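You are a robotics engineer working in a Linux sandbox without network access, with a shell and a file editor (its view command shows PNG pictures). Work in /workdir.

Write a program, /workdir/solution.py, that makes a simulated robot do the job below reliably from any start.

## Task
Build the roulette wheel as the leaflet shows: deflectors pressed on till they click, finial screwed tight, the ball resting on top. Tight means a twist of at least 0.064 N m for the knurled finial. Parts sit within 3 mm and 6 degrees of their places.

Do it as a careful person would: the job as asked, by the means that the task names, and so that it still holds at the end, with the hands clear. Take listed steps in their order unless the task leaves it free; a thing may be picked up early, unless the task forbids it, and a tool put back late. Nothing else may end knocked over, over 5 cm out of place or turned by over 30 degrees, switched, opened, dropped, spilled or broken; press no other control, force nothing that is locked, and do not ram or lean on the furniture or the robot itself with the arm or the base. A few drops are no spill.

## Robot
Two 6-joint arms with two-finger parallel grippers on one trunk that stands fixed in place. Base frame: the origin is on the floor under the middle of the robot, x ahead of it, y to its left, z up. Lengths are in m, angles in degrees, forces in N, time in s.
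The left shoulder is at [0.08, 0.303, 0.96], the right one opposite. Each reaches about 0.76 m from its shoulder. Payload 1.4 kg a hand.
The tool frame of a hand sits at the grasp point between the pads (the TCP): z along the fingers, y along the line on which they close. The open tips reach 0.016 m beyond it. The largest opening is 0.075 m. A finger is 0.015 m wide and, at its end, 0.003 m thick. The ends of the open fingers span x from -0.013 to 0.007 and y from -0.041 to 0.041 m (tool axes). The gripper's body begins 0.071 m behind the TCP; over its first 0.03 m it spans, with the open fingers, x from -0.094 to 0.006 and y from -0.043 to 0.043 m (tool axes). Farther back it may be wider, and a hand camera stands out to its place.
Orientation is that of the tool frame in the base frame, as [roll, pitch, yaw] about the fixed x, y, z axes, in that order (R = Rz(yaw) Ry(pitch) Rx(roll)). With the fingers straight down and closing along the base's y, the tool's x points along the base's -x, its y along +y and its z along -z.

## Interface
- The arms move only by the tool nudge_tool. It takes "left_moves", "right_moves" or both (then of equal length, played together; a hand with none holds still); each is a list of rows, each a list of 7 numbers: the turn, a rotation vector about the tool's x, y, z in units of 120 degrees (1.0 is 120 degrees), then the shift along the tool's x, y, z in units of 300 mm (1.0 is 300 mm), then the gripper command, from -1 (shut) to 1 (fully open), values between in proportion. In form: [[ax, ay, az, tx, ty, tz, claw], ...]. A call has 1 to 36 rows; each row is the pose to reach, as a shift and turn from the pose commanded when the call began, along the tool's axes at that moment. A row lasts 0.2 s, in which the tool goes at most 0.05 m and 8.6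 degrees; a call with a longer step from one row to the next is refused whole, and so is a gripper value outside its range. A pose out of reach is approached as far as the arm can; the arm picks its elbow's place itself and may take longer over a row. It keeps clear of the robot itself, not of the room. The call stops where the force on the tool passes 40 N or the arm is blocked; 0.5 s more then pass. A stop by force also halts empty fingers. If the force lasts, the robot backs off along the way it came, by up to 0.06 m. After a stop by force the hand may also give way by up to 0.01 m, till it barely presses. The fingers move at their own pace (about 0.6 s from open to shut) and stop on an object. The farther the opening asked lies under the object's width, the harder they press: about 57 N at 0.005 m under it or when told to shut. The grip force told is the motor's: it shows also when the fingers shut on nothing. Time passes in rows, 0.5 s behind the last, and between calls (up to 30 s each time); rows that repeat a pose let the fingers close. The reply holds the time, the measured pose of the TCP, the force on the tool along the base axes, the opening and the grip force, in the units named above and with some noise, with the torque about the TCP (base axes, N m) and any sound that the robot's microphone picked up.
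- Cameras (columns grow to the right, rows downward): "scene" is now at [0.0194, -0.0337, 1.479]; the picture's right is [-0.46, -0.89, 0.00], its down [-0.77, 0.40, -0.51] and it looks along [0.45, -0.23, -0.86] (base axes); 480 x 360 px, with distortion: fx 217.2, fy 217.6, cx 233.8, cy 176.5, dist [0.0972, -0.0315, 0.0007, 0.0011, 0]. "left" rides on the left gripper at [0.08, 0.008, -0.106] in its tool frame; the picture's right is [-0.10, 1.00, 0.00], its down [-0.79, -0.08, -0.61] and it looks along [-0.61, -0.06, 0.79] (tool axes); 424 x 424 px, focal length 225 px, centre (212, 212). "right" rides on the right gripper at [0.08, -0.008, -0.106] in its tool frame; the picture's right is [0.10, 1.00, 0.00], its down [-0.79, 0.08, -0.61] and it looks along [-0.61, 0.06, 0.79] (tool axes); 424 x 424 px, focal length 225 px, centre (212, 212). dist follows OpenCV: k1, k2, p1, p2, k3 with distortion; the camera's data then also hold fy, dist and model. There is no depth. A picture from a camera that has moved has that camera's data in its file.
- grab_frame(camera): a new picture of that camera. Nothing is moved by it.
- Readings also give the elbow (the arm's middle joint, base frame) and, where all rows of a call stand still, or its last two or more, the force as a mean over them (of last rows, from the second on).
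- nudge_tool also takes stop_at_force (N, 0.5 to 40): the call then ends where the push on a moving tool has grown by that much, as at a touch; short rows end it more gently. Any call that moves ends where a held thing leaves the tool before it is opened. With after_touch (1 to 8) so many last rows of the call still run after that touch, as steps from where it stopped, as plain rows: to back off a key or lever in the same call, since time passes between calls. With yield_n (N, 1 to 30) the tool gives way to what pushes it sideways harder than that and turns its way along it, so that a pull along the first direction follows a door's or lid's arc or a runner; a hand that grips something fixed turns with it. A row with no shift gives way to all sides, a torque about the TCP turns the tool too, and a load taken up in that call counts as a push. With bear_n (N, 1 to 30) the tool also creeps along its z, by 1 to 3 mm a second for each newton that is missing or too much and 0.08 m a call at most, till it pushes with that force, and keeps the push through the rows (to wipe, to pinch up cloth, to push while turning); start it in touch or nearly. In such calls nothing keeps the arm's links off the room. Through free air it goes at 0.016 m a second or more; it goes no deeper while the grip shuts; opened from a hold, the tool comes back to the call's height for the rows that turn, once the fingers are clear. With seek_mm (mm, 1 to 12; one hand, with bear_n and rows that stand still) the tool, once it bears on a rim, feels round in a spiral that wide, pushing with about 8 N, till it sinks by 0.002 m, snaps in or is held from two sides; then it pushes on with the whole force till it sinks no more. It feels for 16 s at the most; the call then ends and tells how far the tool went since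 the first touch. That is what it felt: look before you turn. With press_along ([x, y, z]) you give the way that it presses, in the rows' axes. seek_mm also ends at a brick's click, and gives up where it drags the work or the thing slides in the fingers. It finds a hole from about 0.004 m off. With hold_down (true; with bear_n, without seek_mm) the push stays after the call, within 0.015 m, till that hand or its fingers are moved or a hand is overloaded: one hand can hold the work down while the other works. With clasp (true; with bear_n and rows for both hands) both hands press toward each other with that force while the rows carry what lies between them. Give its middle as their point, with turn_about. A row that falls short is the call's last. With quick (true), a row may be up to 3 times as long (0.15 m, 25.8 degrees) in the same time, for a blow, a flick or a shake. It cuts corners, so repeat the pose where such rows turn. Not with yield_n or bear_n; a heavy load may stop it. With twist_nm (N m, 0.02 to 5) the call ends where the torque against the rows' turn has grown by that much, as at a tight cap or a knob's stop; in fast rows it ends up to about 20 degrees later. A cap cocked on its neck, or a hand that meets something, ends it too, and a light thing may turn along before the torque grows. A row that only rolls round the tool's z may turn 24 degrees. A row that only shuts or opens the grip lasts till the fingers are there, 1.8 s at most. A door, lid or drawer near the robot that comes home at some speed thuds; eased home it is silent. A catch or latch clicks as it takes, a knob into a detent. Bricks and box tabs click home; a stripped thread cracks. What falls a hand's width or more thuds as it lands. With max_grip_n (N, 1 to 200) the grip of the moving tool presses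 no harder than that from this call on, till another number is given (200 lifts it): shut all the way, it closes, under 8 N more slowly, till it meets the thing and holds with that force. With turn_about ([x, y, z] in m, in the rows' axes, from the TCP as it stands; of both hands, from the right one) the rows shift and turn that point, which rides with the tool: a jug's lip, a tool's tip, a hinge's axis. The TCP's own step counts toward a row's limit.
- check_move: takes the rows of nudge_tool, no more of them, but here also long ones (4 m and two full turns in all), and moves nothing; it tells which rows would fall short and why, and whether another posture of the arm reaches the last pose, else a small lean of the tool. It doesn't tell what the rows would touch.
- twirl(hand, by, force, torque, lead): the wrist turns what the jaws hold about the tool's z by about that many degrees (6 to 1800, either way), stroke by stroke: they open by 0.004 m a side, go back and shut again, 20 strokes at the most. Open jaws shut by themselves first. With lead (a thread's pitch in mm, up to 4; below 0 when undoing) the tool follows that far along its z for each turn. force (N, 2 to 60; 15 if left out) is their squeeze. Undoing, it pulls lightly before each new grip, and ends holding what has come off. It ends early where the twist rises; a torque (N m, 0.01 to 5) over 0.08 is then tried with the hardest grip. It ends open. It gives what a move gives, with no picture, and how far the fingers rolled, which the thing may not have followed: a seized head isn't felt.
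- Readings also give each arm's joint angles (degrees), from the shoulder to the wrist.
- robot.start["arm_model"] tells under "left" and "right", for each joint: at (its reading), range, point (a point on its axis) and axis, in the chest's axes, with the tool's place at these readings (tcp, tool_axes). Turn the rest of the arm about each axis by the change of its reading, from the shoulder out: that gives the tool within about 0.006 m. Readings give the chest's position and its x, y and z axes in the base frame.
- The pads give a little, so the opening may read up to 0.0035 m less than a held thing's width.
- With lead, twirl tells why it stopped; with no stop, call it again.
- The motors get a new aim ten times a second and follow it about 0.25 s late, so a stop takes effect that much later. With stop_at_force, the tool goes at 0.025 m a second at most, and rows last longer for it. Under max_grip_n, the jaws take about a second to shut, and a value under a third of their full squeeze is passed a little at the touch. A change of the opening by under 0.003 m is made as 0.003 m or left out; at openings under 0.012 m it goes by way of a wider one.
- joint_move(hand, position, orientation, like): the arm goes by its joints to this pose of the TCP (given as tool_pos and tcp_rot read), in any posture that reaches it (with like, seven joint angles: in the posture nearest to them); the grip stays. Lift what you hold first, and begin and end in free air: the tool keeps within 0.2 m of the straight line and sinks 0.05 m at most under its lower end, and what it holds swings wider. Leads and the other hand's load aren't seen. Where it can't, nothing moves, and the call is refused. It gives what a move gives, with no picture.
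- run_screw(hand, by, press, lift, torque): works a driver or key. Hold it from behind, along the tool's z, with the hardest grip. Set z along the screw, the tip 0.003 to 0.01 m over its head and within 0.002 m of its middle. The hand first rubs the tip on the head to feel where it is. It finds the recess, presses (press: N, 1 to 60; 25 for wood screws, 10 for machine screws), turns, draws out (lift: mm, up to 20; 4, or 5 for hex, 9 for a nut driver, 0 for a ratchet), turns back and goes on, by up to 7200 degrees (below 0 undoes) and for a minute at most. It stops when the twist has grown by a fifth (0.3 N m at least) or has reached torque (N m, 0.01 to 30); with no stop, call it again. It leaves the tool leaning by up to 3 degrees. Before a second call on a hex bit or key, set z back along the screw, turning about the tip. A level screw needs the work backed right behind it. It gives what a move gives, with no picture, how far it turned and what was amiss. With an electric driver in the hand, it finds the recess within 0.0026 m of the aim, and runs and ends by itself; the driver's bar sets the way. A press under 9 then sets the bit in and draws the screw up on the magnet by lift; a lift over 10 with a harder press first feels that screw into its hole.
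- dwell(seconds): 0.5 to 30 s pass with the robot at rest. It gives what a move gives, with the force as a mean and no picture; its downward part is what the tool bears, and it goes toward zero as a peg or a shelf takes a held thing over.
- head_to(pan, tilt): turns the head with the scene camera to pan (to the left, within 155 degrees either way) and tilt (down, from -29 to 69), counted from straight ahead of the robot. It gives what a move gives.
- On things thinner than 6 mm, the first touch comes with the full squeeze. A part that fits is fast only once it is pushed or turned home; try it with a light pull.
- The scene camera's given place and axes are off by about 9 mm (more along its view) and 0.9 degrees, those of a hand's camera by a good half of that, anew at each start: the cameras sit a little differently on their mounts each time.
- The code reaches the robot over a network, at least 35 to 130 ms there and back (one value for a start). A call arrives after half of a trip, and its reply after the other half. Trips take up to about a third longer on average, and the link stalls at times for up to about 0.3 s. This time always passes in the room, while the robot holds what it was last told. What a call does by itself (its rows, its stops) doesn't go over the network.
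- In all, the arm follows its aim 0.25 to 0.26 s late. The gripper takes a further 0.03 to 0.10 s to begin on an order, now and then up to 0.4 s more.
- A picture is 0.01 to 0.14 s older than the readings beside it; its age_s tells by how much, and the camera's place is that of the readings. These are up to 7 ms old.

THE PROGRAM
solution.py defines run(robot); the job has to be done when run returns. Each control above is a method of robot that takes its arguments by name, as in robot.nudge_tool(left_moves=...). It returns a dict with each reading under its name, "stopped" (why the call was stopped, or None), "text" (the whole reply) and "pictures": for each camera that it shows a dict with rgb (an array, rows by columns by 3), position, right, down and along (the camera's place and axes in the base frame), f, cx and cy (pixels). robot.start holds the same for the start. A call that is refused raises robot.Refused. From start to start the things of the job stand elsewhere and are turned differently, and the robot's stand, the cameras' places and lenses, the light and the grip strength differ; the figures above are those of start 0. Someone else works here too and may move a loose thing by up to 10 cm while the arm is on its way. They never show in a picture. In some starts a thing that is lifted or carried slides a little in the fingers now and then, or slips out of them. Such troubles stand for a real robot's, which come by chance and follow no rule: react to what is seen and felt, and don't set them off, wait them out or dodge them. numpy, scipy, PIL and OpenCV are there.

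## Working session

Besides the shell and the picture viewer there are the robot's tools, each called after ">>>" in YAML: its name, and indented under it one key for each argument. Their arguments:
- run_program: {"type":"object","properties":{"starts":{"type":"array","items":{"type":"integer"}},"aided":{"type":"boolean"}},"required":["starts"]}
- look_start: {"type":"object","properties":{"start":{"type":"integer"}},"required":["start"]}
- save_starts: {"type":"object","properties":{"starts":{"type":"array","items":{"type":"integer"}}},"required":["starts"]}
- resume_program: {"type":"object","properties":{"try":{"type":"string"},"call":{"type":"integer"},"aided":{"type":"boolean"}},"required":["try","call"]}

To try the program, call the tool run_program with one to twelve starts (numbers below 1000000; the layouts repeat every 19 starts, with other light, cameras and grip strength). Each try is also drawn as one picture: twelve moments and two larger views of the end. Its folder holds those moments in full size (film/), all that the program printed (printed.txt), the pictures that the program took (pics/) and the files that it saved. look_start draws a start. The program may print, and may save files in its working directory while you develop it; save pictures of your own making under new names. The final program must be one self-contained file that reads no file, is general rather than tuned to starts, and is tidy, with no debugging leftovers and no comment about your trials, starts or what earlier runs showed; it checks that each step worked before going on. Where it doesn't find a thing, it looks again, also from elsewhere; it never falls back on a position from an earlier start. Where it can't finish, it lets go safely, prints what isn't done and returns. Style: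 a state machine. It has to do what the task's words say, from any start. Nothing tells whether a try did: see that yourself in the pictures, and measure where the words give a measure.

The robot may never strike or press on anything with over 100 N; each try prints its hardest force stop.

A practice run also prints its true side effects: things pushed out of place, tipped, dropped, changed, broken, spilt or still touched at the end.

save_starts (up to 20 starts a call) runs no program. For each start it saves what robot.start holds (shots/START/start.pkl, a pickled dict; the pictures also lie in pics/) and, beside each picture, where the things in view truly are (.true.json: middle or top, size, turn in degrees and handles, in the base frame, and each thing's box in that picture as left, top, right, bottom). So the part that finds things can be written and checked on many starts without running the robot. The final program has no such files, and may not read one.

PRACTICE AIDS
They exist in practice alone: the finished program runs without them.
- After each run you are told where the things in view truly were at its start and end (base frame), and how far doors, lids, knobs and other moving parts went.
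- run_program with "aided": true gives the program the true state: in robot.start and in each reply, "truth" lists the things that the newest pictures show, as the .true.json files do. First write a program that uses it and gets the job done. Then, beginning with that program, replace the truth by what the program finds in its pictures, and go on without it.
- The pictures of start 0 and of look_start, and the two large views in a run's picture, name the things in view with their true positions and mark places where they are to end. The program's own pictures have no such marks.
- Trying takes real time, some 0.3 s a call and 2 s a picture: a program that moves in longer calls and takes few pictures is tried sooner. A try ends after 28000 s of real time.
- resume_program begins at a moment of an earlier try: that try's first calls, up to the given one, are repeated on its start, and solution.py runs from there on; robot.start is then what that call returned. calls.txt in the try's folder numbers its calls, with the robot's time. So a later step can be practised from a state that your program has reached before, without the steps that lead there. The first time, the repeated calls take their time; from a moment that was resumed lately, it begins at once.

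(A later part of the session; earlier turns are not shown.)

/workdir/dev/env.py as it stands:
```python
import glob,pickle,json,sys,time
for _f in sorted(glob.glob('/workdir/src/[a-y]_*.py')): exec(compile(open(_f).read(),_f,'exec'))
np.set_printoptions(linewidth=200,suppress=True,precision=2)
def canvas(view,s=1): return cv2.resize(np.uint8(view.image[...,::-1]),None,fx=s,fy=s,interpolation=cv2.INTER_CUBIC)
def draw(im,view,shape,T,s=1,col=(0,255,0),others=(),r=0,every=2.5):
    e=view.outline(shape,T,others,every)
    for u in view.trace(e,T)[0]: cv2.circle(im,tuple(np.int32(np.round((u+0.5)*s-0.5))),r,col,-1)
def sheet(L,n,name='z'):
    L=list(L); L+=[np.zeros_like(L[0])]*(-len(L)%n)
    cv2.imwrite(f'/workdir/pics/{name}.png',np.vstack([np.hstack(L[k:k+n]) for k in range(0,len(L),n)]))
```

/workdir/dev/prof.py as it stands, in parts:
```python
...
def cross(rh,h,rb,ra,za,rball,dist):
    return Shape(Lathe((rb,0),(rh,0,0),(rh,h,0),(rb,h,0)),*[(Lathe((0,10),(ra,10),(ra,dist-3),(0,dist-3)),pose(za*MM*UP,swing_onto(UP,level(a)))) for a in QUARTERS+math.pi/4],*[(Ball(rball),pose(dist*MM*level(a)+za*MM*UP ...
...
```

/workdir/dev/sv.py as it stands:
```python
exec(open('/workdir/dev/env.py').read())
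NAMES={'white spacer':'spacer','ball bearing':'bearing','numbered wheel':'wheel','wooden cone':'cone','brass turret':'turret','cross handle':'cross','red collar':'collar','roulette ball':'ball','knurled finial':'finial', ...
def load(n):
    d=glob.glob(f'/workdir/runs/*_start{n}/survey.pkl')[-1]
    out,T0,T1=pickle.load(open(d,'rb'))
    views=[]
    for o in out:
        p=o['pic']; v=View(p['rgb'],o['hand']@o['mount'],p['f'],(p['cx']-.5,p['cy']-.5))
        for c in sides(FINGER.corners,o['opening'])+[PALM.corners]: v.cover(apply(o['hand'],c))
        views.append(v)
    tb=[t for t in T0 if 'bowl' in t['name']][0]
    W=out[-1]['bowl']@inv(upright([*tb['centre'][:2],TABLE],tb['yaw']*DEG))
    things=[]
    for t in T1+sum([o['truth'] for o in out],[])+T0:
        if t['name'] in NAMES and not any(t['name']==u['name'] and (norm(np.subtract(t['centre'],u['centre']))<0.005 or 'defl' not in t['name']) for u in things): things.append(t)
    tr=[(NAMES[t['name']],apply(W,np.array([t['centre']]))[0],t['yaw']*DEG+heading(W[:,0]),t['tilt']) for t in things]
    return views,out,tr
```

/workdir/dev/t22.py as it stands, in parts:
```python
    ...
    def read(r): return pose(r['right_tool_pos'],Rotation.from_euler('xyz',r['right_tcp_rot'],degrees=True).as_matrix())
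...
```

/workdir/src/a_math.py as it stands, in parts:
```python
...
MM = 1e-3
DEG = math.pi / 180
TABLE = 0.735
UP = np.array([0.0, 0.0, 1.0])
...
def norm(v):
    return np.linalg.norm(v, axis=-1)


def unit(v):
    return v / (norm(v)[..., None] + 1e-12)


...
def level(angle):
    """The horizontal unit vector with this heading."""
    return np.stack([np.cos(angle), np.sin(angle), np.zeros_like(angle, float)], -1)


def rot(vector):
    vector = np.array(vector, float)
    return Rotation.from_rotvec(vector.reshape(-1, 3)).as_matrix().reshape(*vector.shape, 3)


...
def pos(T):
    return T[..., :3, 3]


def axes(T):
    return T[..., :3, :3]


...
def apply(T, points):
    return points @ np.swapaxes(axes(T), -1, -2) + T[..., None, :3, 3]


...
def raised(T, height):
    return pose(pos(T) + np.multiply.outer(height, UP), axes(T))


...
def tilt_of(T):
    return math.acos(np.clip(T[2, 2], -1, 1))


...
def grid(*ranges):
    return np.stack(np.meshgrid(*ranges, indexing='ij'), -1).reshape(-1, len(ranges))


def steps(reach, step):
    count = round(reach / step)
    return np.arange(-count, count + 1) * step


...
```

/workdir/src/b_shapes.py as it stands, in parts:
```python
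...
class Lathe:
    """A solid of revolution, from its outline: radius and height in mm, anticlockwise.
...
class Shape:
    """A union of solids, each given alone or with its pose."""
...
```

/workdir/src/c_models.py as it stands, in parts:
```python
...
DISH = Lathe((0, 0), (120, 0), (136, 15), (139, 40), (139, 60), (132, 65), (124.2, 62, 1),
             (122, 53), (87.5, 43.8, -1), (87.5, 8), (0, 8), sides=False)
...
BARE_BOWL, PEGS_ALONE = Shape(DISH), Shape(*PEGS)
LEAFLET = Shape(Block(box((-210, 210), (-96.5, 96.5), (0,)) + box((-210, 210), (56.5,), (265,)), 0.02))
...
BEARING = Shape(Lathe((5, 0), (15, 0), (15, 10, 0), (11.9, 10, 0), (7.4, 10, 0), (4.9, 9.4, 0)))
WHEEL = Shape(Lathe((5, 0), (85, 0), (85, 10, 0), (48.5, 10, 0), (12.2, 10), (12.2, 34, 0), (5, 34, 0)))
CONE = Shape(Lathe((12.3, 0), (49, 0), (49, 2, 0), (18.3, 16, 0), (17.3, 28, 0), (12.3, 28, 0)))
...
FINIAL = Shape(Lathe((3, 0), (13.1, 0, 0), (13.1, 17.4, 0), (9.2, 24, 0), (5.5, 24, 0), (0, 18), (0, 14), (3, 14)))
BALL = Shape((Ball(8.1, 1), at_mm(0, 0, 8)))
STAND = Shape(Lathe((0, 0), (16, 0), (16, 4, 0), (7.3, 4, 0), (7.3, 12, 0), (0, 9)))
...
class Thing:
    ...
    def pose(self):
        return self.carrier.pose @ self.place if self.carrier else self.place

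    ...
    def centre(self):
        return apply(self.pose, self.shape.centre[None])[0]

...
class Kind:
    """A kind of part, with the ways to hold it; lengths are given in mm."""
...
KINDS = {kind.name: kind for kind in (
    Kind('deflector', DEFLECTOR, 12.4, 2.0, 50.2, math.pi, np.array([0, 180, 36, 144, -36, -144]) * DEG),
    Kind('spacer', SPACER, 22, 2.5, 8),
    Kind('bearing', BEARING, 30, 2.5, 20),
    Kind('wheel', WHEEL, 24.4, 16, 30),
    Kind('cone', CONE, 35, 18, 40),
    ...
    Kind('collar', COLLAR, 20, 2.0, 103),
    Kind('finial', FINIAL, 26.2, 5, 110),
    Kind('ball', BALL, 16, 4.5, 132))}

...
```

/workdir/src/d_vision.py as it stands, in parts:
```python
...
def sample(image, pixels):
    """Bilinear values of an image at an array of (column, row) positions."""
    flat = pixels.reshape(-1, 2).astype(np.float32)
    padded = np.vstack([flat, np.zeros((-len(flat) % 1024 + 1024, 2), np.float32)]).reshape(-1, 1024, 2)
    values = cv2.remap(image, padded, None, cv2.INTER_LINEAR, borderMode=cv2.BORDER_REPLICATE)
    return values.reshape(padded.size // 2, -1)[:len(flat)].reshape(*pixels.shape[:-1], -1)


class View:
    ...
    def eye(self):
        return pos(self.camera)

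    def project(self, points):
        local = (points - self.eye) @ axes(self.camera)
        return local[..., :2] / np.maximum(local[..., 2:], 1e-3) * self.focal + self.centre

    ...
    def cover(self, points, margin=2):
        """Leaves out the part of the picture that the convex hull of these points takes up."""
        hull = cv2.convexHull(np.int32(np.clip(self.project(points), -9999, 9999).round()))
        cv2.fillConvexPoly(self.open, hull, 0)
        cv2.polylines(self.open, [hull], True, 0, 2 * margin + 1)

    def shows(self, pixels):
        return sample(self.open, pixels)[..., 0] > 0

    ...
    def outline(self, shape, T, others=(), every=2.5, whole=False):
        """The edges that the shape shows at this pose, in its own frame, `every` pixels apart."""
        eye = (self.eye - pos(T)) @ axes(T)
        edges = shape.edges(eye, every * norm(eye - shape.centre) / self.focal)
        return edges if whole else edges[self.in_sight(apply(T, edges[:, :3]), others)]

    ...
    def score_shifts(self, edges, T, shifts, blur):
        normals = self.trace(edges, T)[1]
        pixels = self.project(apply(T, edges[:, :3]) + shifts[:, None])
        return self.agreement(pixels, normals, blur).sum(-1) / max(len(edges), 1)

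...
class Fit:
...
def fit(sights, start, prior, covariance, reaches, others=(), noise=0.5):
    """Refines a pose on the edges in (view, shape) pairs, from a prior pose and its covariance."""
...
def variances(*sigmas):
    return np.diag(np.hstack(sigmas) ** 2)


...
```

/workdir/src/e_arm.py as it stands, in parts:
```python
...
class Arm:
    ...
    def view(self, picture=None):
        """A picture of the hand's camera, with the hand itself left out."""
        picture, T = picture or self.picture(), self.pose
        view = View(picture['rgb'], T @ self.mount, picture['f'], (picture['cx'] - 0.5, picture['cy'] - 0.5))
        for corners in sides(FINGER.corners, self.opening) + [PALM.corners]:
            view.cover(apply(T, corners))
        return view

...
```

View /workdir/pics/z.png

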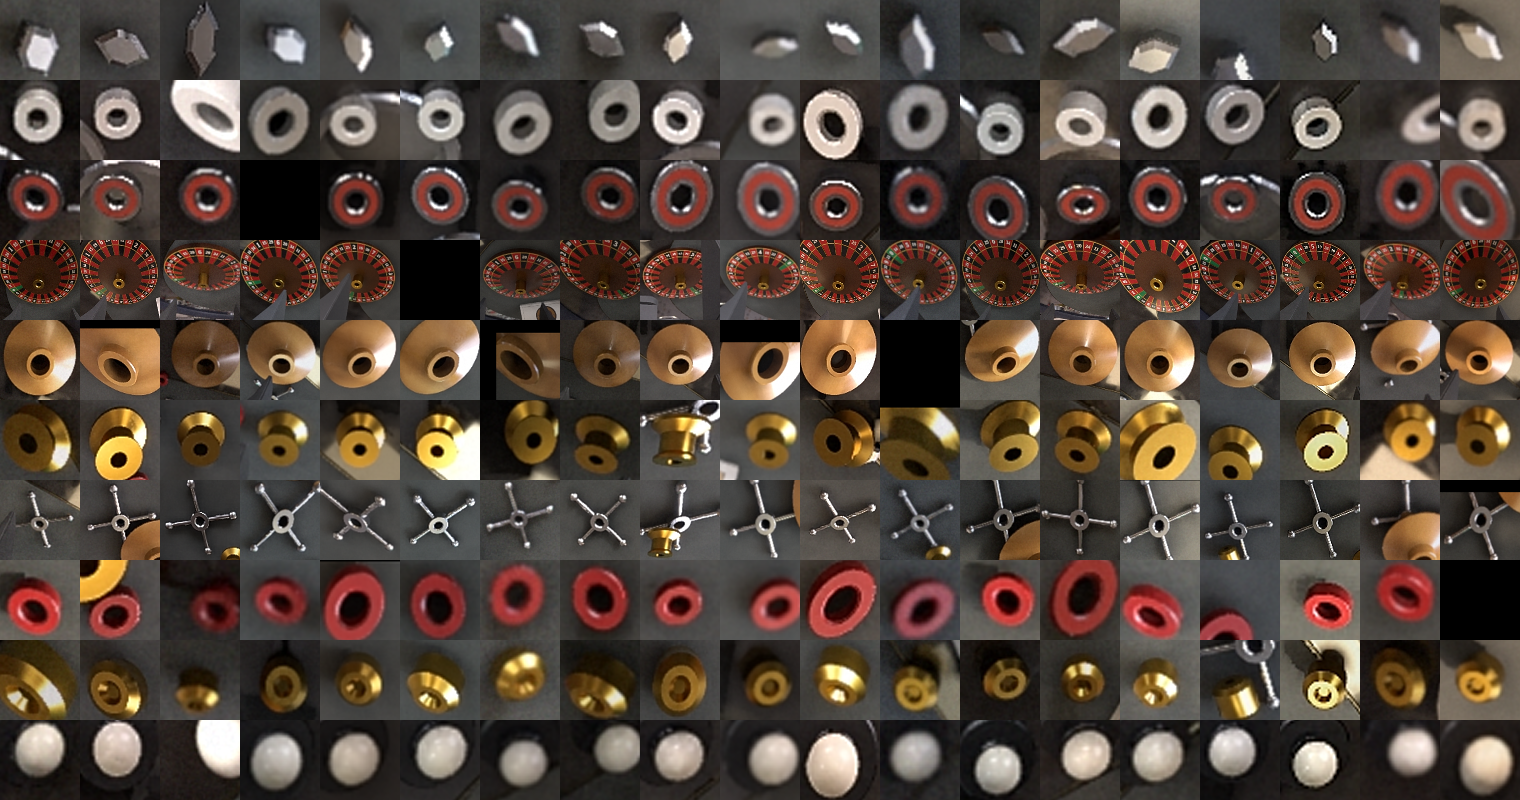

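```bash
cd /workdir && python3 - <<'EOF'
import re
s=open('src/c_models.py').read()
s=s.replace("WHEEL = Shape(Lathe((5, 0), (85, 0), (85, 10, 0),","WHEEL = Shape(Lathe((5, 0), (85, 0, 0), (85, 10, 0),")
s=s.replace("Kind('finial', FINIAL, 26.2, 5, 110)","Kind('finial', FINIAL, 26.2, 5, 113)").replace("Kind('ball', BALL, 16, 4.5, 132)","Kind('ball', BALL, 16, 4.5, 134.8)")
open('src/c_models.py','w').write(s)
EOF
cat > dev/det.py <<'EOF'
def red(colours):
    r, g, b = np.moveaxis(colours, -1, 0)
    return np.clip((r - 2 * g + np.minimum(g, b)) / (r + 25) / 0.2, 0, 1) * np.clip(((r - b) / (r + 25) - 0.2) / 0.15, 0, 1)

def paint_map(view, paint):
    if paint == 'edges':
        soft = cv2.GaussianBlur(view.image, (0, 0), 0.8)
        slope = norm(np.dstack([cv2.Sobel(soft, cv2.CV_32F, *d, scale=0.125) for d in ((1, 0), (0, 1))]))
        m = np.clip((slope - 1.5 * np.median(slope)) / 5, 0, 1)
    elif paint == 'white':
        m = np.log(view.image.min(-1) + 10)
    else:
        m = {'red': red, 'orange': orange}[paint](view.image)
    return m.astype(np.float32)

PAINT = dict(deflector='edges', spacer='white', bearing='red', wheel='red', cone='orange', turret='orange', cross='edges', collar='red', finial='orange', ball='white')
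# ring that has the paint: radius, height ; halo radius
FACE = dict(deflector=(5, 8, 20), spacer=(8, 12, 19), bearing=(10, 10, 22), wheel=(62, 10, 100), cone=(35, 8, 60), turret=(9, 15, 28), cross=(9, 10, 60), collar=(7.5, 7, 17), finial=(7, 15, 23), ball=(3, 18, 14))

def shade(view, kind, places):
    r, h, halo = np.array(FACE[kind.name]) * MM
    m = paint_map(view, PAINT[kind.name]); ring = level(np.arange(20) * math.pi / 10)
    def mean(radius):
        px = view.project(places[:, None] + radius * ring + h * UP)
        w = view.shows(px)
        return (sample(m, px)[..., 0] * w).sum(1) / np.maximum(w.sum(1), 1), w.mean(1)
    (a, wa), (b, wb) = mean(r), mean(halo)
    return (a - b) * (wa > 0.55) * (wb > 0.3)

def seeds(view, kind, count, least):
    places = grid(steps(0.33, 0.003), steps(0.33, 0.003), [TABLE]) + [*view.eye[:2], 0]
    places = places[(norm(places - view.eye) < min(0.48, 2.0 * (view.eye[2] - TABLE)))]
    places = places[(places - view.eye) @ view.camera[:3, 2] > 0.05]
    places = places[sample(np.ones_like(view.open), view.project(places))[..., 0] * (abs(view.project(places) - view.centre).max(-1) < 230) > 0]
    s = shade(view, kind, places)
    for _ in range(count):
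        k = s.argmax()
        if s[k] < least: return
        yield places[k], s[k]
        s = np.where(norm(places - places[k]) < kind.shape.reach, -1, s)

def grounded(shape, R, centre, floor=0):
    T = pose(centre - R @ shape.centre, R)
    return raised(T, TABLE + floor - apply(T, shape.points)[..., 2].min(-1))

def rests(kind, level_only):
    yaws = {'deflector': 12, 'cross': 8}.get(kind.name, 1)
    if level_only: return rot(np.outer(np.arange(yaws) * kind.period / yaws, UP))
    tilt, yaw = grid(np.array([10, 24, 90]) * DEG, np.arange(12) * 30 * DEG).T
    return rot(np.outer(yaw, UP)) @ rot(np.outer(tilt, [0, 1, 0]))

def spot(view, kind, place, level_only=True):
    shifts = grid(steps(7.5 * MM, 1.5 * MM), steps(7.5 * MM, 1.5 * MM), [0]); best = (-1, None)
    size = view.focal * kind.shape.reach / norm(view.eye - place)
    for T in grounded(kind.shape, rests(kind, level_only), place, 0.01 * (kind.name == 'ball')):
        edges = view.outline(kind.shape, T, every=np.clip(size / 8, 2, 9))
        if len(edges) >= 8:
            s = view.score_shifts(edges, T, shifts, 1.0)
            if s.max() > best[0]: best = s.max(), pose(pos(T) + shifts[s.argmax()], axes(T))
    if best[1] is None: return Fit(pose(place), None, 0, 0)
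    T = best[1]
    cov = variances([4 * MM, 4 * MM, 3 * MM], [2 * DEG if level_only else 8 * DEG] * 2, 10 * DEG)
    return fit([(view, kind.shape)], T, T, cov, (2.5, 1.5, 1.5))
EOF
cat > dev/t30.py <<'EOF'
exec(open('/workdir/dev/sv.py').read()); exec(open('/workdir/dev/det.py').read())
R=[]
for n in map(int,sys.argv[1:]):
    views,out,tr=load(n); t0=time.time()
    for i,(v,o) in enumerate(zip(views,out)):
        v.cover(apply(o['bowl'],DISH.points),4); 
        LP=apply(o['leaflet'],LEAFLET.points); LP=LP[(LP-v.eye)@v.camera[:3,2]>0.02]
        if len(LP): v.cover(LP,6)
        for k in KINDS.values():
            for p,s in seeds(v,k,8 if k.name=='deflector' else 3,0.2):
                f=spot(v,k,p); c=apply(f.pose,k.shape.centre[None])[0]
                ray=unit(c-v.eye); d=[(norm(np.cross(t[1]-v.eye,ray)),t) for t in tr]; dist,t=min(d,key=lambda x:x[0])
                R.append((n,i,k.name,s,f.score,f.count,t[0] if dist<KINDS[t[0]].shape.reach+0.004 else None,dist,t[3],norm(c-v.eye),v.project(c)))
    print(n,time.time()-t0,flush=True)
pickle.dump(R,open(f'/tmp/det{sys.argv[1]}.pkl','wb'))
EOF
(OMP_NUM_THREADS=1 python3 dev/t30.py 19 20 21 22 23 24 25 26 27 & OMP_NUM_THREADS=1 python3 dev/t30.py 28 29 30 31 32 33 34 35 36 37; wait) | tr '\n' ' '
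cat > dev/t31.py <<'EOF'
import pickle,numpy as np
np.set_printoptions(precision=2,suppress=True,linewidth=200)
R=pickle.load(open('/tmp/det19.pkl','rb'))+pickle.load(open('/tmp/det28.pkl','rb'))
for k in sorted({r[2] for r in R}):
    A=[r for r in R if r[2]==k]; T=[r for r in A if r[6]==k and r[7]<0.012]
    best={}
    for r in T: best[r[0]]=max(best.get(r[0],0),r[4])
    print('==',k,len(T),'edge',np.percentile([r[4] for r in T],[0,5,25,50,100]),'shade',np.percentile([r[3] for r in T],[0,5,25,50,100]),'starts',len(best),'worst best',np.sort(list(best.values()))[:3])
    for o in sorted({str(r[6]) for r in A}):
        F=[r for r in A if str(r[6])==o and not(r[6]==k and r[7]<0.012)]
        if F and max(r[4] for r in F)>0.35: print('    as',o,len(F),' '.join(f'{r[4]:.2f}/{r[3]:.2f}' for r in sorted(F,key=lambda r:-r[4])[:5]))
EOF
python3 dev/t31.py
```

```text
28 6.465456008911133 19 6.451808452606201 29 6.372398853302002 20 6.604874610900879 30 6.31520938873291 21 6.93764853477478 31 6.588822364807129 22 6.737125873565674 32 7.771926164627075 23 6.845484733581543 24 7.156829833984375 33 7.47280478477478 25 6.4303929805755615 34 6.948550462722778 26 6.294522762298584 35 7.2726664543151855 27 6.60393214225769 36 6.4733195304870605 37 6.90101170539856 == ball 33 edge [1.38 1.46 1.51 1.55 1.66] shade [0.94 1.15 1.53 1.75 2.15] starts 19 worst best [1.38 1.46 1.49]
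    as None 111 0.60/0.85 0.53/0.85 0.52/1.06 0.51/1.23 0.51/0.86
    as bearing 3 0.62/1.01 0.45/1.07 0.23/0.93
    as cone 8 0.88/1.13 0.72/1.16 0.56/1.24 0.52/0.94 0.34/0.88
    as cross 18 0.92/0.96 0.73/1.24 0.71/0.88 0.55/1.15 0.32/0.75
    as deflector 58 0.81/1.15 0.75/0.96 0.72/1.16 0.65/0.88 0.65/0.69
    as finial 23 1.03/1.21 0.93/1.74 0.60/1.21 0.58/1.07 0.55/1.09
    as spacer 12 1.14/1.03 1.00/1.10 0.92/1.02 0.83/0.89 0.82/1.00
    as turret 35 0.84/1.15 0.78/1.03 0.61/1.36 0.61/1.70 0.59/1.12
    as wheel 40 0.61/0.82 0.56/1.03 0.55/0.78 0.55/0.83 0.55/1.16
== bearing 21 edge [0.63 0.65 0.84 1.   1.19] shade [0.66 0.76 1.   1.   1.  ] starts 19 worst best [0.68 0.7  0.83]
    as None 62 0.48/0.96 0.32/0.75 0.30/0.44 0.29/0.82 0.28/0.81
    as collar 61 0.72/0.91 0.69/0.82 0.66/0.99 0.59/0.93 0.58/0.89
    as cone 13 0.68/0.33 0.68/0.34 0.63/0.37 0.63/0.45 0.63/0.26
    as turret 5 0.82/0.28 0.81/0.26 0.80/0.23 0.79/0.28 0.63/0.60
    as wheel 65 0.43/0.51 0.38/0.39 0.36/0.61 0.35/0.50 0.34/0.47
== collar 124 edge [0.21 0.35 0.75 1.01 1.41] shade [0.2  0.22 0.27 0.36 1.  ] starts 18 worst best [0.67 1.04 1.05]
    as None 39 0.53/0.73 0.50/0.77 0.45/0.80 0.43/0.77 0.42/0.76
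    as bearing 9 0.77/0.62 0.74/0.76 0.71/0.89 0.70/0.74 0.68/0.79
    as collar 7 1.25/1.00 1.25/0.24 1.20/0.22 1.20/0.74 1.09/1.00
    as cone 21 0.67/0.47 0.62/0.51 0.62/0.47 0.61/0.59 0.60/0.26
    as turret 2 0.53/0.25 0.45/0.23
    as wheel 90 0.57/0.82 0.50/0.76 0.48/0.79 0.47/0.82 0.47/0.69
== cone 33 edge [0.33 0.39 0.73 1.11 1.4 ] shade [0.56 0.67 0.77 0.86 1.  ] starts 19 worst best [0.44 0.44 0.7 ]
    as None 123 0.64/0.38 0.39/0.34 0.37/0.38 0.33/0.39 0.32/0.52
    as wheel 84 0.49/0.61 0.44/0.47 0.41/0.55 0.40/0.46 0.40/0.43
== cross 33 edge [0.08 0.43 0.61 0.72 1.02] shade [0.75 0.84 0.93 0.97 1.  ] starts 15 worst best [0.6  0.61 0.66]
    as None 60 0.36/0.91 0.30/0.90 0.29/0.99 0.28/0.81 0.28/0.90
    as collar 40 0.48/0.81 0.36/0.99 0.35/0.81 0.34/0.76 0.33/0.87
    as cone 11 0.36/0.88 0.28/0.91 0.27/0.87 0.24/0.90 0.24/0.80
    as finial 32 0.36/0.88 0.30/0.98 0.27/1.00 0.24/0.89 0.24/0.72
    as spacer 9 0.56/0.84 0.52/0.83 0.41/0.90 0.39/0.89 0.38/0.89
== deflector 170 edge [0.15 0.28 0.49 0.58 1.19] shade [0.24 0.41 0.77 0.84 1.  ] starts 19 worst best [0.57 0.65 0.68]
    as None 328 0.74/0.82 0.73/0.75 0.69/0.64 0.64/0.74 0.63/0.86
    as ball 18 0.82/0.70 0.44/0.90 0.42/0.88 0.41/0.79 0.38/0.82
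    as bearing 19 0.78/0.68 0.63/0.82 0.44/0.92 0.43/0.99 0.43/0.77
    as collar 62 0.52/0.98 0.47/0.86 0.47/0.85 0.47/0.64 0.46/0.91
    as cone 22 0.68/0.69 0.53/0.53 0.51/0.62 0.51/0.79 0.51/0.73
    as cross 129 0.49/0.81 0.47/0.94 0.45/0.82 0.45/0.67 0.44/0.74
    as deflector 12 0.65/0.90 0.64/0.80 0.59/0.84 0.55/0.86 0.54/0.43
    as finial 27 0.61/0.91 0.56/0.83 0.43/0.71 0.41/0.91 0.41/0.60
    as spacer 21 0.53/0.87 0.52/0.83 0.51/0.81 0.48/0.97 0.48/0.87
    as turret 31 0.48/0.50 0.47/0.64 0.47/0.55 0.46/0.51 0.45/0.72
    as wheel 70 0.75/0.92 0.65/0.88 0.64/0.76 0.55/0.83 0.53/0.79
== finial 40 edge [0.19 0.28 0.67 0.76 1.25] shade [0.3  0.41 0.55 0.76 0.98] starts 18 worst best [0.67 0.68 0.69]
    as None 59 0.46/0.50 0.41/0.37 0.40/0.32 0.38/0.59 0.38/0.49
    as cone 79 0.76/0.44 0.73/0.74 0.60/0.67 0.60/0.98 0.59/0.69
    as finial 5 0.41/0.90 0.32/0.71 0.32/0.38 0.29/0.63 0.26/0.66
    as turret 66 0.72/0.63 0.71/0.69 0.70/0.60 0.69/0.74 0.65/0.60
    as wheel 69 0.57/0.45 0.49/0.58 0.49/0.65 0.42/0.42 0.42/0.58
== spacer 24 edge [0.73 0.97 1.31 1.36 1.51] shade [0.55 0.75 1.11 1.24 1.92] starts 19 worst best [0.94 1.18 1.22]
    as None 124 0.58/0.60 0.56/1.04 0.49/1.32 0.49/1.26 0.49/0.58
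    as ball 21 0.73/1.16 0.68/1.05 0.61/1.01 0.60/0.79 0.58/0.97
    as bearing 10 1.01/0.71 0.98/1.22 0.92/1.11 0.89/0.81 0.81/1.15
    as collar 4 0.89/0.75 0.26/0.46 0.21/0.28 0.11/0.34
    as cone 38 0.54/0.63 0.53/0.52 0.53/0.72 0.52/0.77 0.51/1.10
    as cross 41 0.97/0.87 0.96/0.70 0.95/0.91 0.93/0.66 0.92/1.21
    as deflector 21 0.46/0.46 0.43/0.48 0.39/0.41 0.37/0.43 0.36/0.49
    as finial 12 0.77/0.89 0.67/0.92 0.63/0.43 0.36/0.67 0.28/0.83
    as turret 21 0.59/1.10 0.57/0.59 0.47/1.19 0.44/0.73 0.42/1.59
    as wheel 25 0.59/0.53 0.50/0.65 0.44/0.49 0.37/0.54 0.36/0.52
== turret 45 edge [0.12 0.17 0.27 0.89 1.37] shade [0.43 0.49 0.61 0.73 0.89] starts 19 worst best [0.27 0.44 0.63]
    as None 55 0.40/0.53 0.31/0.59 0.31/0.62 0.30/0.57 0.29/0.47
    as cone 79 0.50/0.72 0.50/0.86 0.46/0.64 0.44/0.74 0.44/0.69
    as deflector 4 0.36/0.26 0.24/0.28 0.10/0.31 0.09/0.24
    as finial 43 0.66/0.87 0.55/0.67 0.53/0.66 0.52/0.73 0.51/0.96
    as turret 13 1.25/0.83 1.17/0.83 1.11/0.76 0.40/0.26 0.33/0.49
    as wheel 72 0.44/0.60 0.39/0.65 0.33/0.51 0.30/0.50 0.29/0.55
== wheel 29 edge [0.44 0.51 0.6  0.7  0.88] shade [0.67 0.76 0.82 0.86 0.96] starts 18 worst best [0.57 0.59 0.6 ]
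```

```bash
cd /workdir && cat > dev/t32.py <<'EOF'
exec(open('/workdir/dev/sv.py').read())
R=pickle.load(open('/tmp/det19.pkl','rb'))+pickle.load(open('/tmp/det28.pkl','rb'))
L=[];C={}
def crop(r):
    if r[0] not in C: C[r[0]]=load(r[0])
    v=C[r[0]][0][r[1]]; u=r[10]; h=v.focal*0.035/r[9]; M=np.array([[h/50,0,u[0]-h],[0,h/50,u[1]-h]])
    im=cv2.warpAffine(canvas(v),M,(100,100),flags=cv2.INTER_CUBIC|cv2.WARP_INVERSE_MAP); cv2.putText(im,f'{r[0]} {r[4]:.2f} {r[9]:.2f}',(1,10),0,0.35,(0,255,0)); return im
L+=[crop(r) for r in sorted([r for r in R if r[2]=='deflector' and r[6] is None],key=lambda r:-r[4])[:28]]
L+=[crop(r) for r in sorted([r for r in R if r[2]=='deflector' and r[6]=='deflector' and r[7]<0.012],key=lambda r:r[4])[:28]]
L+=[crop(r) for r in sorted([r for r in R if r[2]=='turret' and r[6]=='turret' and r[7]<0.012],key=lambda r:r[4])[:14]]
sheet(L,14)
EOF
python3 dev/t32.py
```

```text
(no output)
```

View /workdir/pics/z.png

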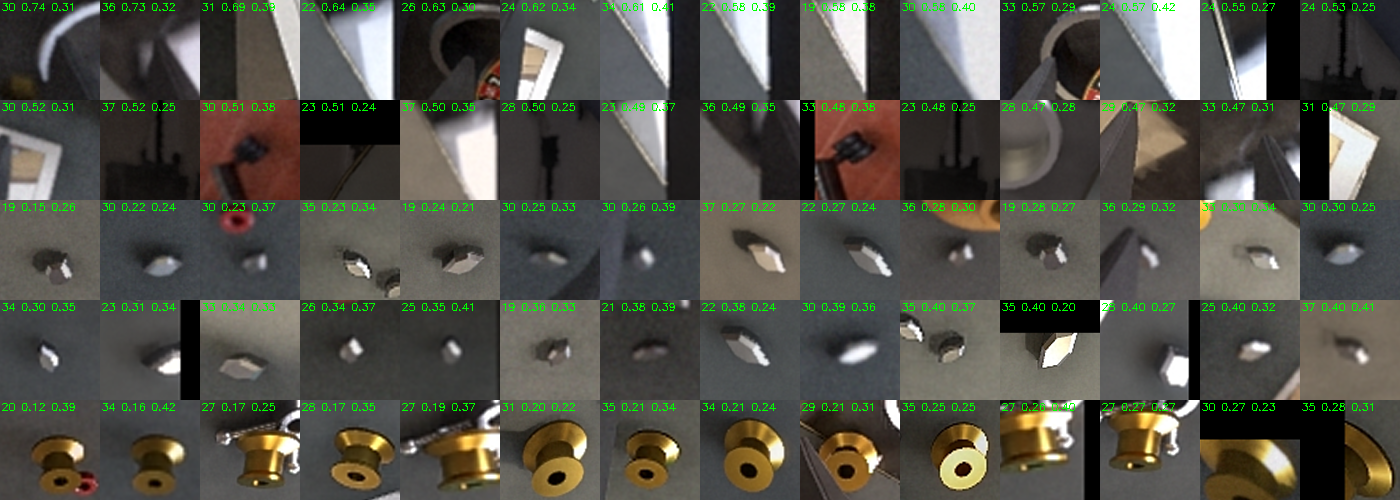

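```bash
cd /workdir && cat > dev/det.py <<'EOF'
def red(image):
    r, g, b = np.moveaxis(image, -1, 0)
    return np.clip(np.minimum((r - 2 * g + np.minimum(g, b)) / 0.25, (r - b) / 0.15 - 1.3 * (r + 25)) / (r + 25), 0, 1)

def white(image):
    return np.log(image.min(-1) + 10) / 1.2

def jagged(image):
    corners = np.sqrt(np.maximum(cv2.cornerMinEigenVal(cv2.GaussianBlur(np.log(image.mean(-1) + 30), (0, 0), 0.8), 5), 0))
    return np.clip((corners - 2 * np.median(corners)) / JAG, 0, 1)
JAG=0.04
LOOK = dict(wheel=(red, 62, 10, 0.45), cone=(orange, 30, 10, 0.7), turret=(orange, 9, 13, 0.75), finial=(orange, 7, 12, 0.6), bearing=(red, 10, 10, 0.7), collar=(red, 7.5, 7, 0.8), ball=(white, 3, 18, 1.25), spacer=(white, 8, 12, 1.0), cross=(jagged, 9, 10, 0.5), deflector=(jagged, 5, 7, 0.42))

def seeds(view, kind, least=0.3):
    paint, radius, height, _ = LOOK[kind.name]
    painted, ring = np.float32(paint(view.image)), level(np.arange(20) * math.pi / 10)
    places = grid(steps(0.33, 0.003), steps(0.33, 0.003), [TABLE]) + [*view.eye[:2], 0]
    places = places[(norm(places - view.eye) < min(0.48, 2.0 * (view.eye[2] - TABLE))) & (abs(view.project(places) - view.centre).max(-1) < 230)]
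    def mean(radius):
        pixels = view.project(places[:, None] + radius * ring + height * MM * UP)
        shown = view.shows(pixels)
        return (sample(painted, pixels)[..., 0] * shown).sum(1) / np.maximum(shown.sum(1), 1), shown.mean(1)
    (inner, inner_shown), (outer, outer_shown) = mean(radius * MM), mean(norm(kind.shape.points[:, :2]).max() + 8 * MM)
    contrast = (inner - outer) * (inner_shown > 0.55) * (outer_shown > 0.25)
    for _ in range(8):
        k = contrast.argmax()
        if contrast[k] < least: return
        yield places[k], contrast[k]
        contrast[norm(places - places[k]) < max(0.02, min(kind.shape.reach, 0.04))] = 0

def grounded(shape, R, centre, floor=0):
    T = pose(centre - R @ shape.centre, R)
    return raised(T, TABLE + floor - apply(T, shape.points)[..., 2].min(-1))

def rests(kind, level_only):
    yaws = {'deflector': 12, 'cross': 8}.get(kind.name, 1)
    if level_only: return rot(np.outer(np.arange(yaws) * kind.period / yaws, UP))
    tilt, yaw = grid(np.array([9, 23, 90] if kind.name in ('turret','finial') else [9]) * DEG, np.arange(12) * 30 * DEG).T
    return rot(np.outer(yaw, UP)) @ rot(np.outer(tilt, [0, 1, 0]))

def spot(view, kind, place, level_only=True):
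    span = np.clip(kind.shape.reach * 0.6, 7 * MM, 15 * MM)
    shifts = grid(steps(span, 1.2 * MM), steps(span, 1.2 * MM), [0]); C = []
    size = view.focal * kind.shape.reach / norm(view.eye - place)
    for T in grounded(kind.shape, rests(kind, level_only), place, 0.01 * (kind.name == 'ball')):
        edges = view.outline(kind.shape, T, every=np.clip(size / 8, 2, 9), whole=True)
        s = view.score_shifts(edges, T, shifts, 1.0)
        C.append((s.max(), pose(pos(T) + shifts[s.argmax()], axes(T))))
    cov = variances([4 * MM, 4 * MM, 3 * MM], [2 * DEG if level_only else 8 * DEG] * 2, 10 * DEG)
    return max([fit([(view, kind.shape)], T, T, cov, (2.5, 1.5, 1.5)) for _, T in sorted(C, key=lambda c: -c[0])[:2]], key=lambda f: f.score)

def cover(view, shape, T, margin=3):
    for solid, place in shape.solids:
        P = apply(T @ place, solid.points); P = P[(P - view.eye) @ view.camera[:3, 2] > 0.02]
        if len(P): view.cover(P, margin)
    view.fields = {}
EOF
cat > dev/t30.py <<'EOF'
exec(open('/workdir/dev/sv.py').read()); exec(open('/workdir/dev/det.py').read())
R=[]
for n in map(int,sys.argv[1:]):
    views,out,tr=load(n); t0=time.time()
    for i,(v,o) in enumerate(zip(views,out)):
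        cover(v,BARE_BOWL,o['bowl'],4); cover(v,LEAFLET,o['leaflet'],8)
        for name,(_,_,_,least) in LOOK.items():
            k=KINDS[name]
            for j,(p,s) in enumerate(seeds(v,k)):
                if j>=(8 if name in('deflector','cross') else 3): break
                f=spot(v,k,p)
                if f.score<least+0.25 and name in ('cone','turret','finial') and s>0.45:
                    g=spot(v,k,p,False)
                    if g.score>f.score+0.1: f=g
                c=apply(f.pose,k.shape.centre[None])[0]
                ray=unit(c-v.eye); d=[(norm(np.cross(t[1]-v.eye,ray)),t) for t in tr]; dist,t=min(d,key=lambda x:x[0])
                R.append((n,i,k.name,s,f.score,f.count,t[0] if dist<KINDS[t[0]].shape.reach+0.004 else None,dist,t[3],norm(c-v.eye),v.project(c),tilt_of(f.pose)/DEG,tuple(t[1])))
                if f.score>least:
                    cover(v,k.shape,f.pose)
                    if name=='ball': cover(v,STAND,raised(f.pose,-0.01))
                    if name!='deflector': break
    print(n,round(time.time()-t0,1),flush=True)
pickle.dump(R,open(f'/tmp/det{sys.argv[1]}.pkl','wb'))
EOF
cat > dev/t31.py <<'EOF'
import pickle,numpy as np
np.set_printoptions(precision=2,suppress=True,linewidth=200)
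R=pickle.load(open('/tmp/det19.pkl','rb'))+pickle.load(open('/tmp/det28.pkl','rb'))
for k in sorted({r[2] for r in R}):
    A=[r for r in R if r[2]==k]; T=[r for r in A if r[6]==k and r[7]<0.015]
    best={}
    for r in T: best[r[0],r[12]]=max(best.get((r[0],r[12]),0),r[4])
    print('==',k,len(T),'edge',np.percentile([r[4] for r in T],[0,5,25,50,100]),'shade',np.percentile([r[3] for r in T],[0,5,25,50,100]),'found',len(best),'worst best',np.sort(list(best.values()))[:3])
    if k in('cone','turret','finial'): print('    tilts',' '.join(f'{r[0]}:{r[11]:.0f}/{r[8]:.0f}({r[4]:.1f})' for r in T if max(r[8],r[11])>4))
    for o in sorted({str(r[6]) for r in A}):
        F=[r for r in A if str(r[6])==o and not(r[6]==k and r[7]<0.015)]
        if F and max(r[4] for r in F)>0.4: print('    as',o,len(F),' '.join(f'{r[4]:.2f}/{r[3]:.2f}' for r in sorted(F,key=lambda r:-r[4])[:5]))
EOF
cat > dev/det.sh <<'EOF'
cd /workdir
(OMP_NUM_THREADS=1 python3 dev/t30.py 19 20 21 22 23 24 25 26 27 & OMP_NUM_THREADS=1 python3 dev/t30.py 28 29 30 31 32 33 34 35 36 37; wait) | tail -1
python3 dev/t31.py
EOF
bash dev/det.sh
```

```text
37 8.9
== ball 20 edge [1.38 1.45 1.52 1.55 1.66] shade [0.9  1.2  1.34 1.45 1.77] found 18 worst best [1.38 1.45 1.49]
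    as None 137 0.65/0.88 0.63/0.80 0.60/0.96 0.59/1.62 0.58/0.83
    as bearing 1 0.43/0.79
    as cone 4 0.87/0.87 0.58/0.84 0.00/1.20 0.00/1.17
    as cross 28 0.92/0.84 0.91/0.72 0.74/0.53 0.73/1.11 0.71/0.68
    as deflector 78 0.85/0.79 0.72/0.90 0.62/0.98 0.61/0.96 0.60/0.75
    as spacer 5 1.13/0.83 1.00/0.99 0.87/0.63 0.76/0.72 0.00/1.01
    as turret 4 0.50/1.22 0.47/1.11 0.38/1.32 0.37/1.17
    as wheel 11 0.44/0.33 0.42/1.07 0.33/0.91 0.29/0.31 0.20/0.90
== bearing 21 edge [0.63 0.65 0.84 1.   1.2 ] shade [0.67 0.77 0.99 1.   1.  ] found 19 worst best [0.68 0.7  0.83]
    as None 30 0.50/0.97 0.43/0.89 0.23/0.43 0.22/0.37 0.21/0.36
    as collar 53 0.70/0.82 0.64/0.99 0.60/0.92 0.60/0.89 0.59/0.88
== collar 57 edge [0.   0.62 0.84 1.05 1.41] shade [0.35 0.71 0.99 1.   1.  ] found 18 worst best [1.04 1.08 1.12]
    as bearing 3 0.62/0.66 0.61/0.98 0.58/0.88
    as wheel 11 0.47/0.82 0.45/0.80 0.44/0.75 0.39/0.80 0.38/0.53
== cone 34 edge [0.97 1.09 1.17 1.25 1.44] shade [0.57 0.65 0.77 0.84 1.  ] found 19 worst best [1.11 1.12 1.17]
    tilts 20:6/7(1.1) 20:6/7(1.3) 20:7/7(1.3) 22:6/7(1.2) 28:9/9(1.2) 28:9/9(1.3) 30:7/8(1.2) 30:7/8(1.2) 31:7/7(1.2) 31:7/7(1.3) 31:7/7(1.3) 36:10/10(1.0) 36:9/10(1.1) 36:11/10(1.1) 37:7/7(1.3)
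    as None 60 0.71/0.51 0.59/0.36 0.54/0.37 0.43/0.41 0.43/0.45
    as bearing 1 0.45/0.31
== cross 41 edge [0.17 0.43 0.64 0.72 1.02] shade [0.63 0.75 0.9  0.97 1.  ] found 18 worst best [0.55 0.69 0.72]
    as None 242 0.47/0.76 0.45/0.87 0.45/0.34 0.45/0.55 0.41/0.75
== deflector 172 edge [0.12 0.29 0.5  0.59 1.19] shade [0.3  0.47 0.74 0.86 1.  ] found 72 worst best [0.42 0.5  0.5 ]
    as None 389 0.91/0.96 0.79/0.33 0.67/0.42 0.62/0.45 0.59/0.46
    as bearing 7 0.84/0.31 0.50/0.50 0.31/0.78 0.31/0.58 0.27/0.69
    as cone 5 0.66/0.84 0.48/0.83 0.41/0.62 0.40/0.77 0.25/0.33
    as cross 52 0.55/0.39 0.49/0.44 0.47/0.53 0.44/0.87 0.41/0.61
    as finial 6 0.55/0.88 0.38/0.65 0.33/0.79 0.30/0.69 0.28/0.54
    as turret 14 0.93/0.33 0.48/0.84 0.47/0.62 0.46/0.39 0.42/0.76
    as wheel 29 0.72/0.42 0.61/0.80 0.55/0.77 0.49/0.62 0.48/0.87
== finial 38 edge [0.35 0.58 0.66 0.76 1.26] shade [0.34 0.45 0.59 0.79 0.98] found 19 worst best [0.62 0.67 0.69]
    tilts 19:7/0(0.6) 32:93/0(0.7) 34:93/90(0.6)
    as None 72 0.90/0.52 0.82/0.66 0.78/0.53 0.75/0.62 0.66/0.50
    as ball 1 0.66/0.38
    as bearing 2 0.64/0.46 0.24/0.35
    as cone 19 0.89/0.96 0.85/0.73 0.76/0.48 0.70/0.69 0.69/0.64
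    as turret 3 0.55/0.75 0.47/0.80 0.23/0.75
    as wheel 9 0.61/0.38 0.44/0.47 0.37/0.39 0.36/0.35 0.35/0.39
== spacer 23 edge [0.94 1.14 1.31 1.36 1.51] shade [0.76 0.86 0.94 1.05 1.6 ] found 19 worst best [0.94 1.18 1.22]
    as None 143 0.62/0.50 0.60/0.85 0.47/0.68 0.46/1.05 0.43/0.55
    as cross 52 0.97/0.73 0.97/0.76 0.95/0.58 0.94/0.54 0.92/0.88
    as deflector 30 0.45/0.38 0.42/0.40 0.39/0.34 0.35/0.40 0.35/0.39
    as wheel 5 0.43/0.51 0.28/0.31 0.18/0.35 0.17/0.53 0.16/0.38
== turret 43 edge [0.48 0.58 0.96 1.06 1.37] shade [0.36 0.51 0.64 0.76 0.93] found 19 worst best [0.59 1.01 1.01]
    tilts 27:30/28(0.5) 27:29/28(0.5) 27:29/28(0.6) 27:26/28(0.6) 29:26/23(1.0) 29:24/23(1.1) 30:22/20(0.8) 30:20/20(1.0)
    as None 66 0.74/0.45 0.71/0.58 0.71/0.59 0.59/0.47 0.59/0.65
    as cone 19 0.79/0.94 0.74/0.40 0.72/0.71 0.66/0.79 0.63/0.68
    as finial 32 0.72/0.56 0.66/0.86 0.57/0.87 0.53/0.78 0.53/0.74
    as spacer 1 0.49/0.56
    as wheel 9 0.50/0.49 0.41/0.32 0.39/0.47 0.36/0.51 0.26/0.47
== wheel 37 edge [0.19 0.29 0.63 0.72 0.92] shade [0.5  0.64 0.7  0.74 0.91] found 19 worst best [0.62 0.63 0.72]
```

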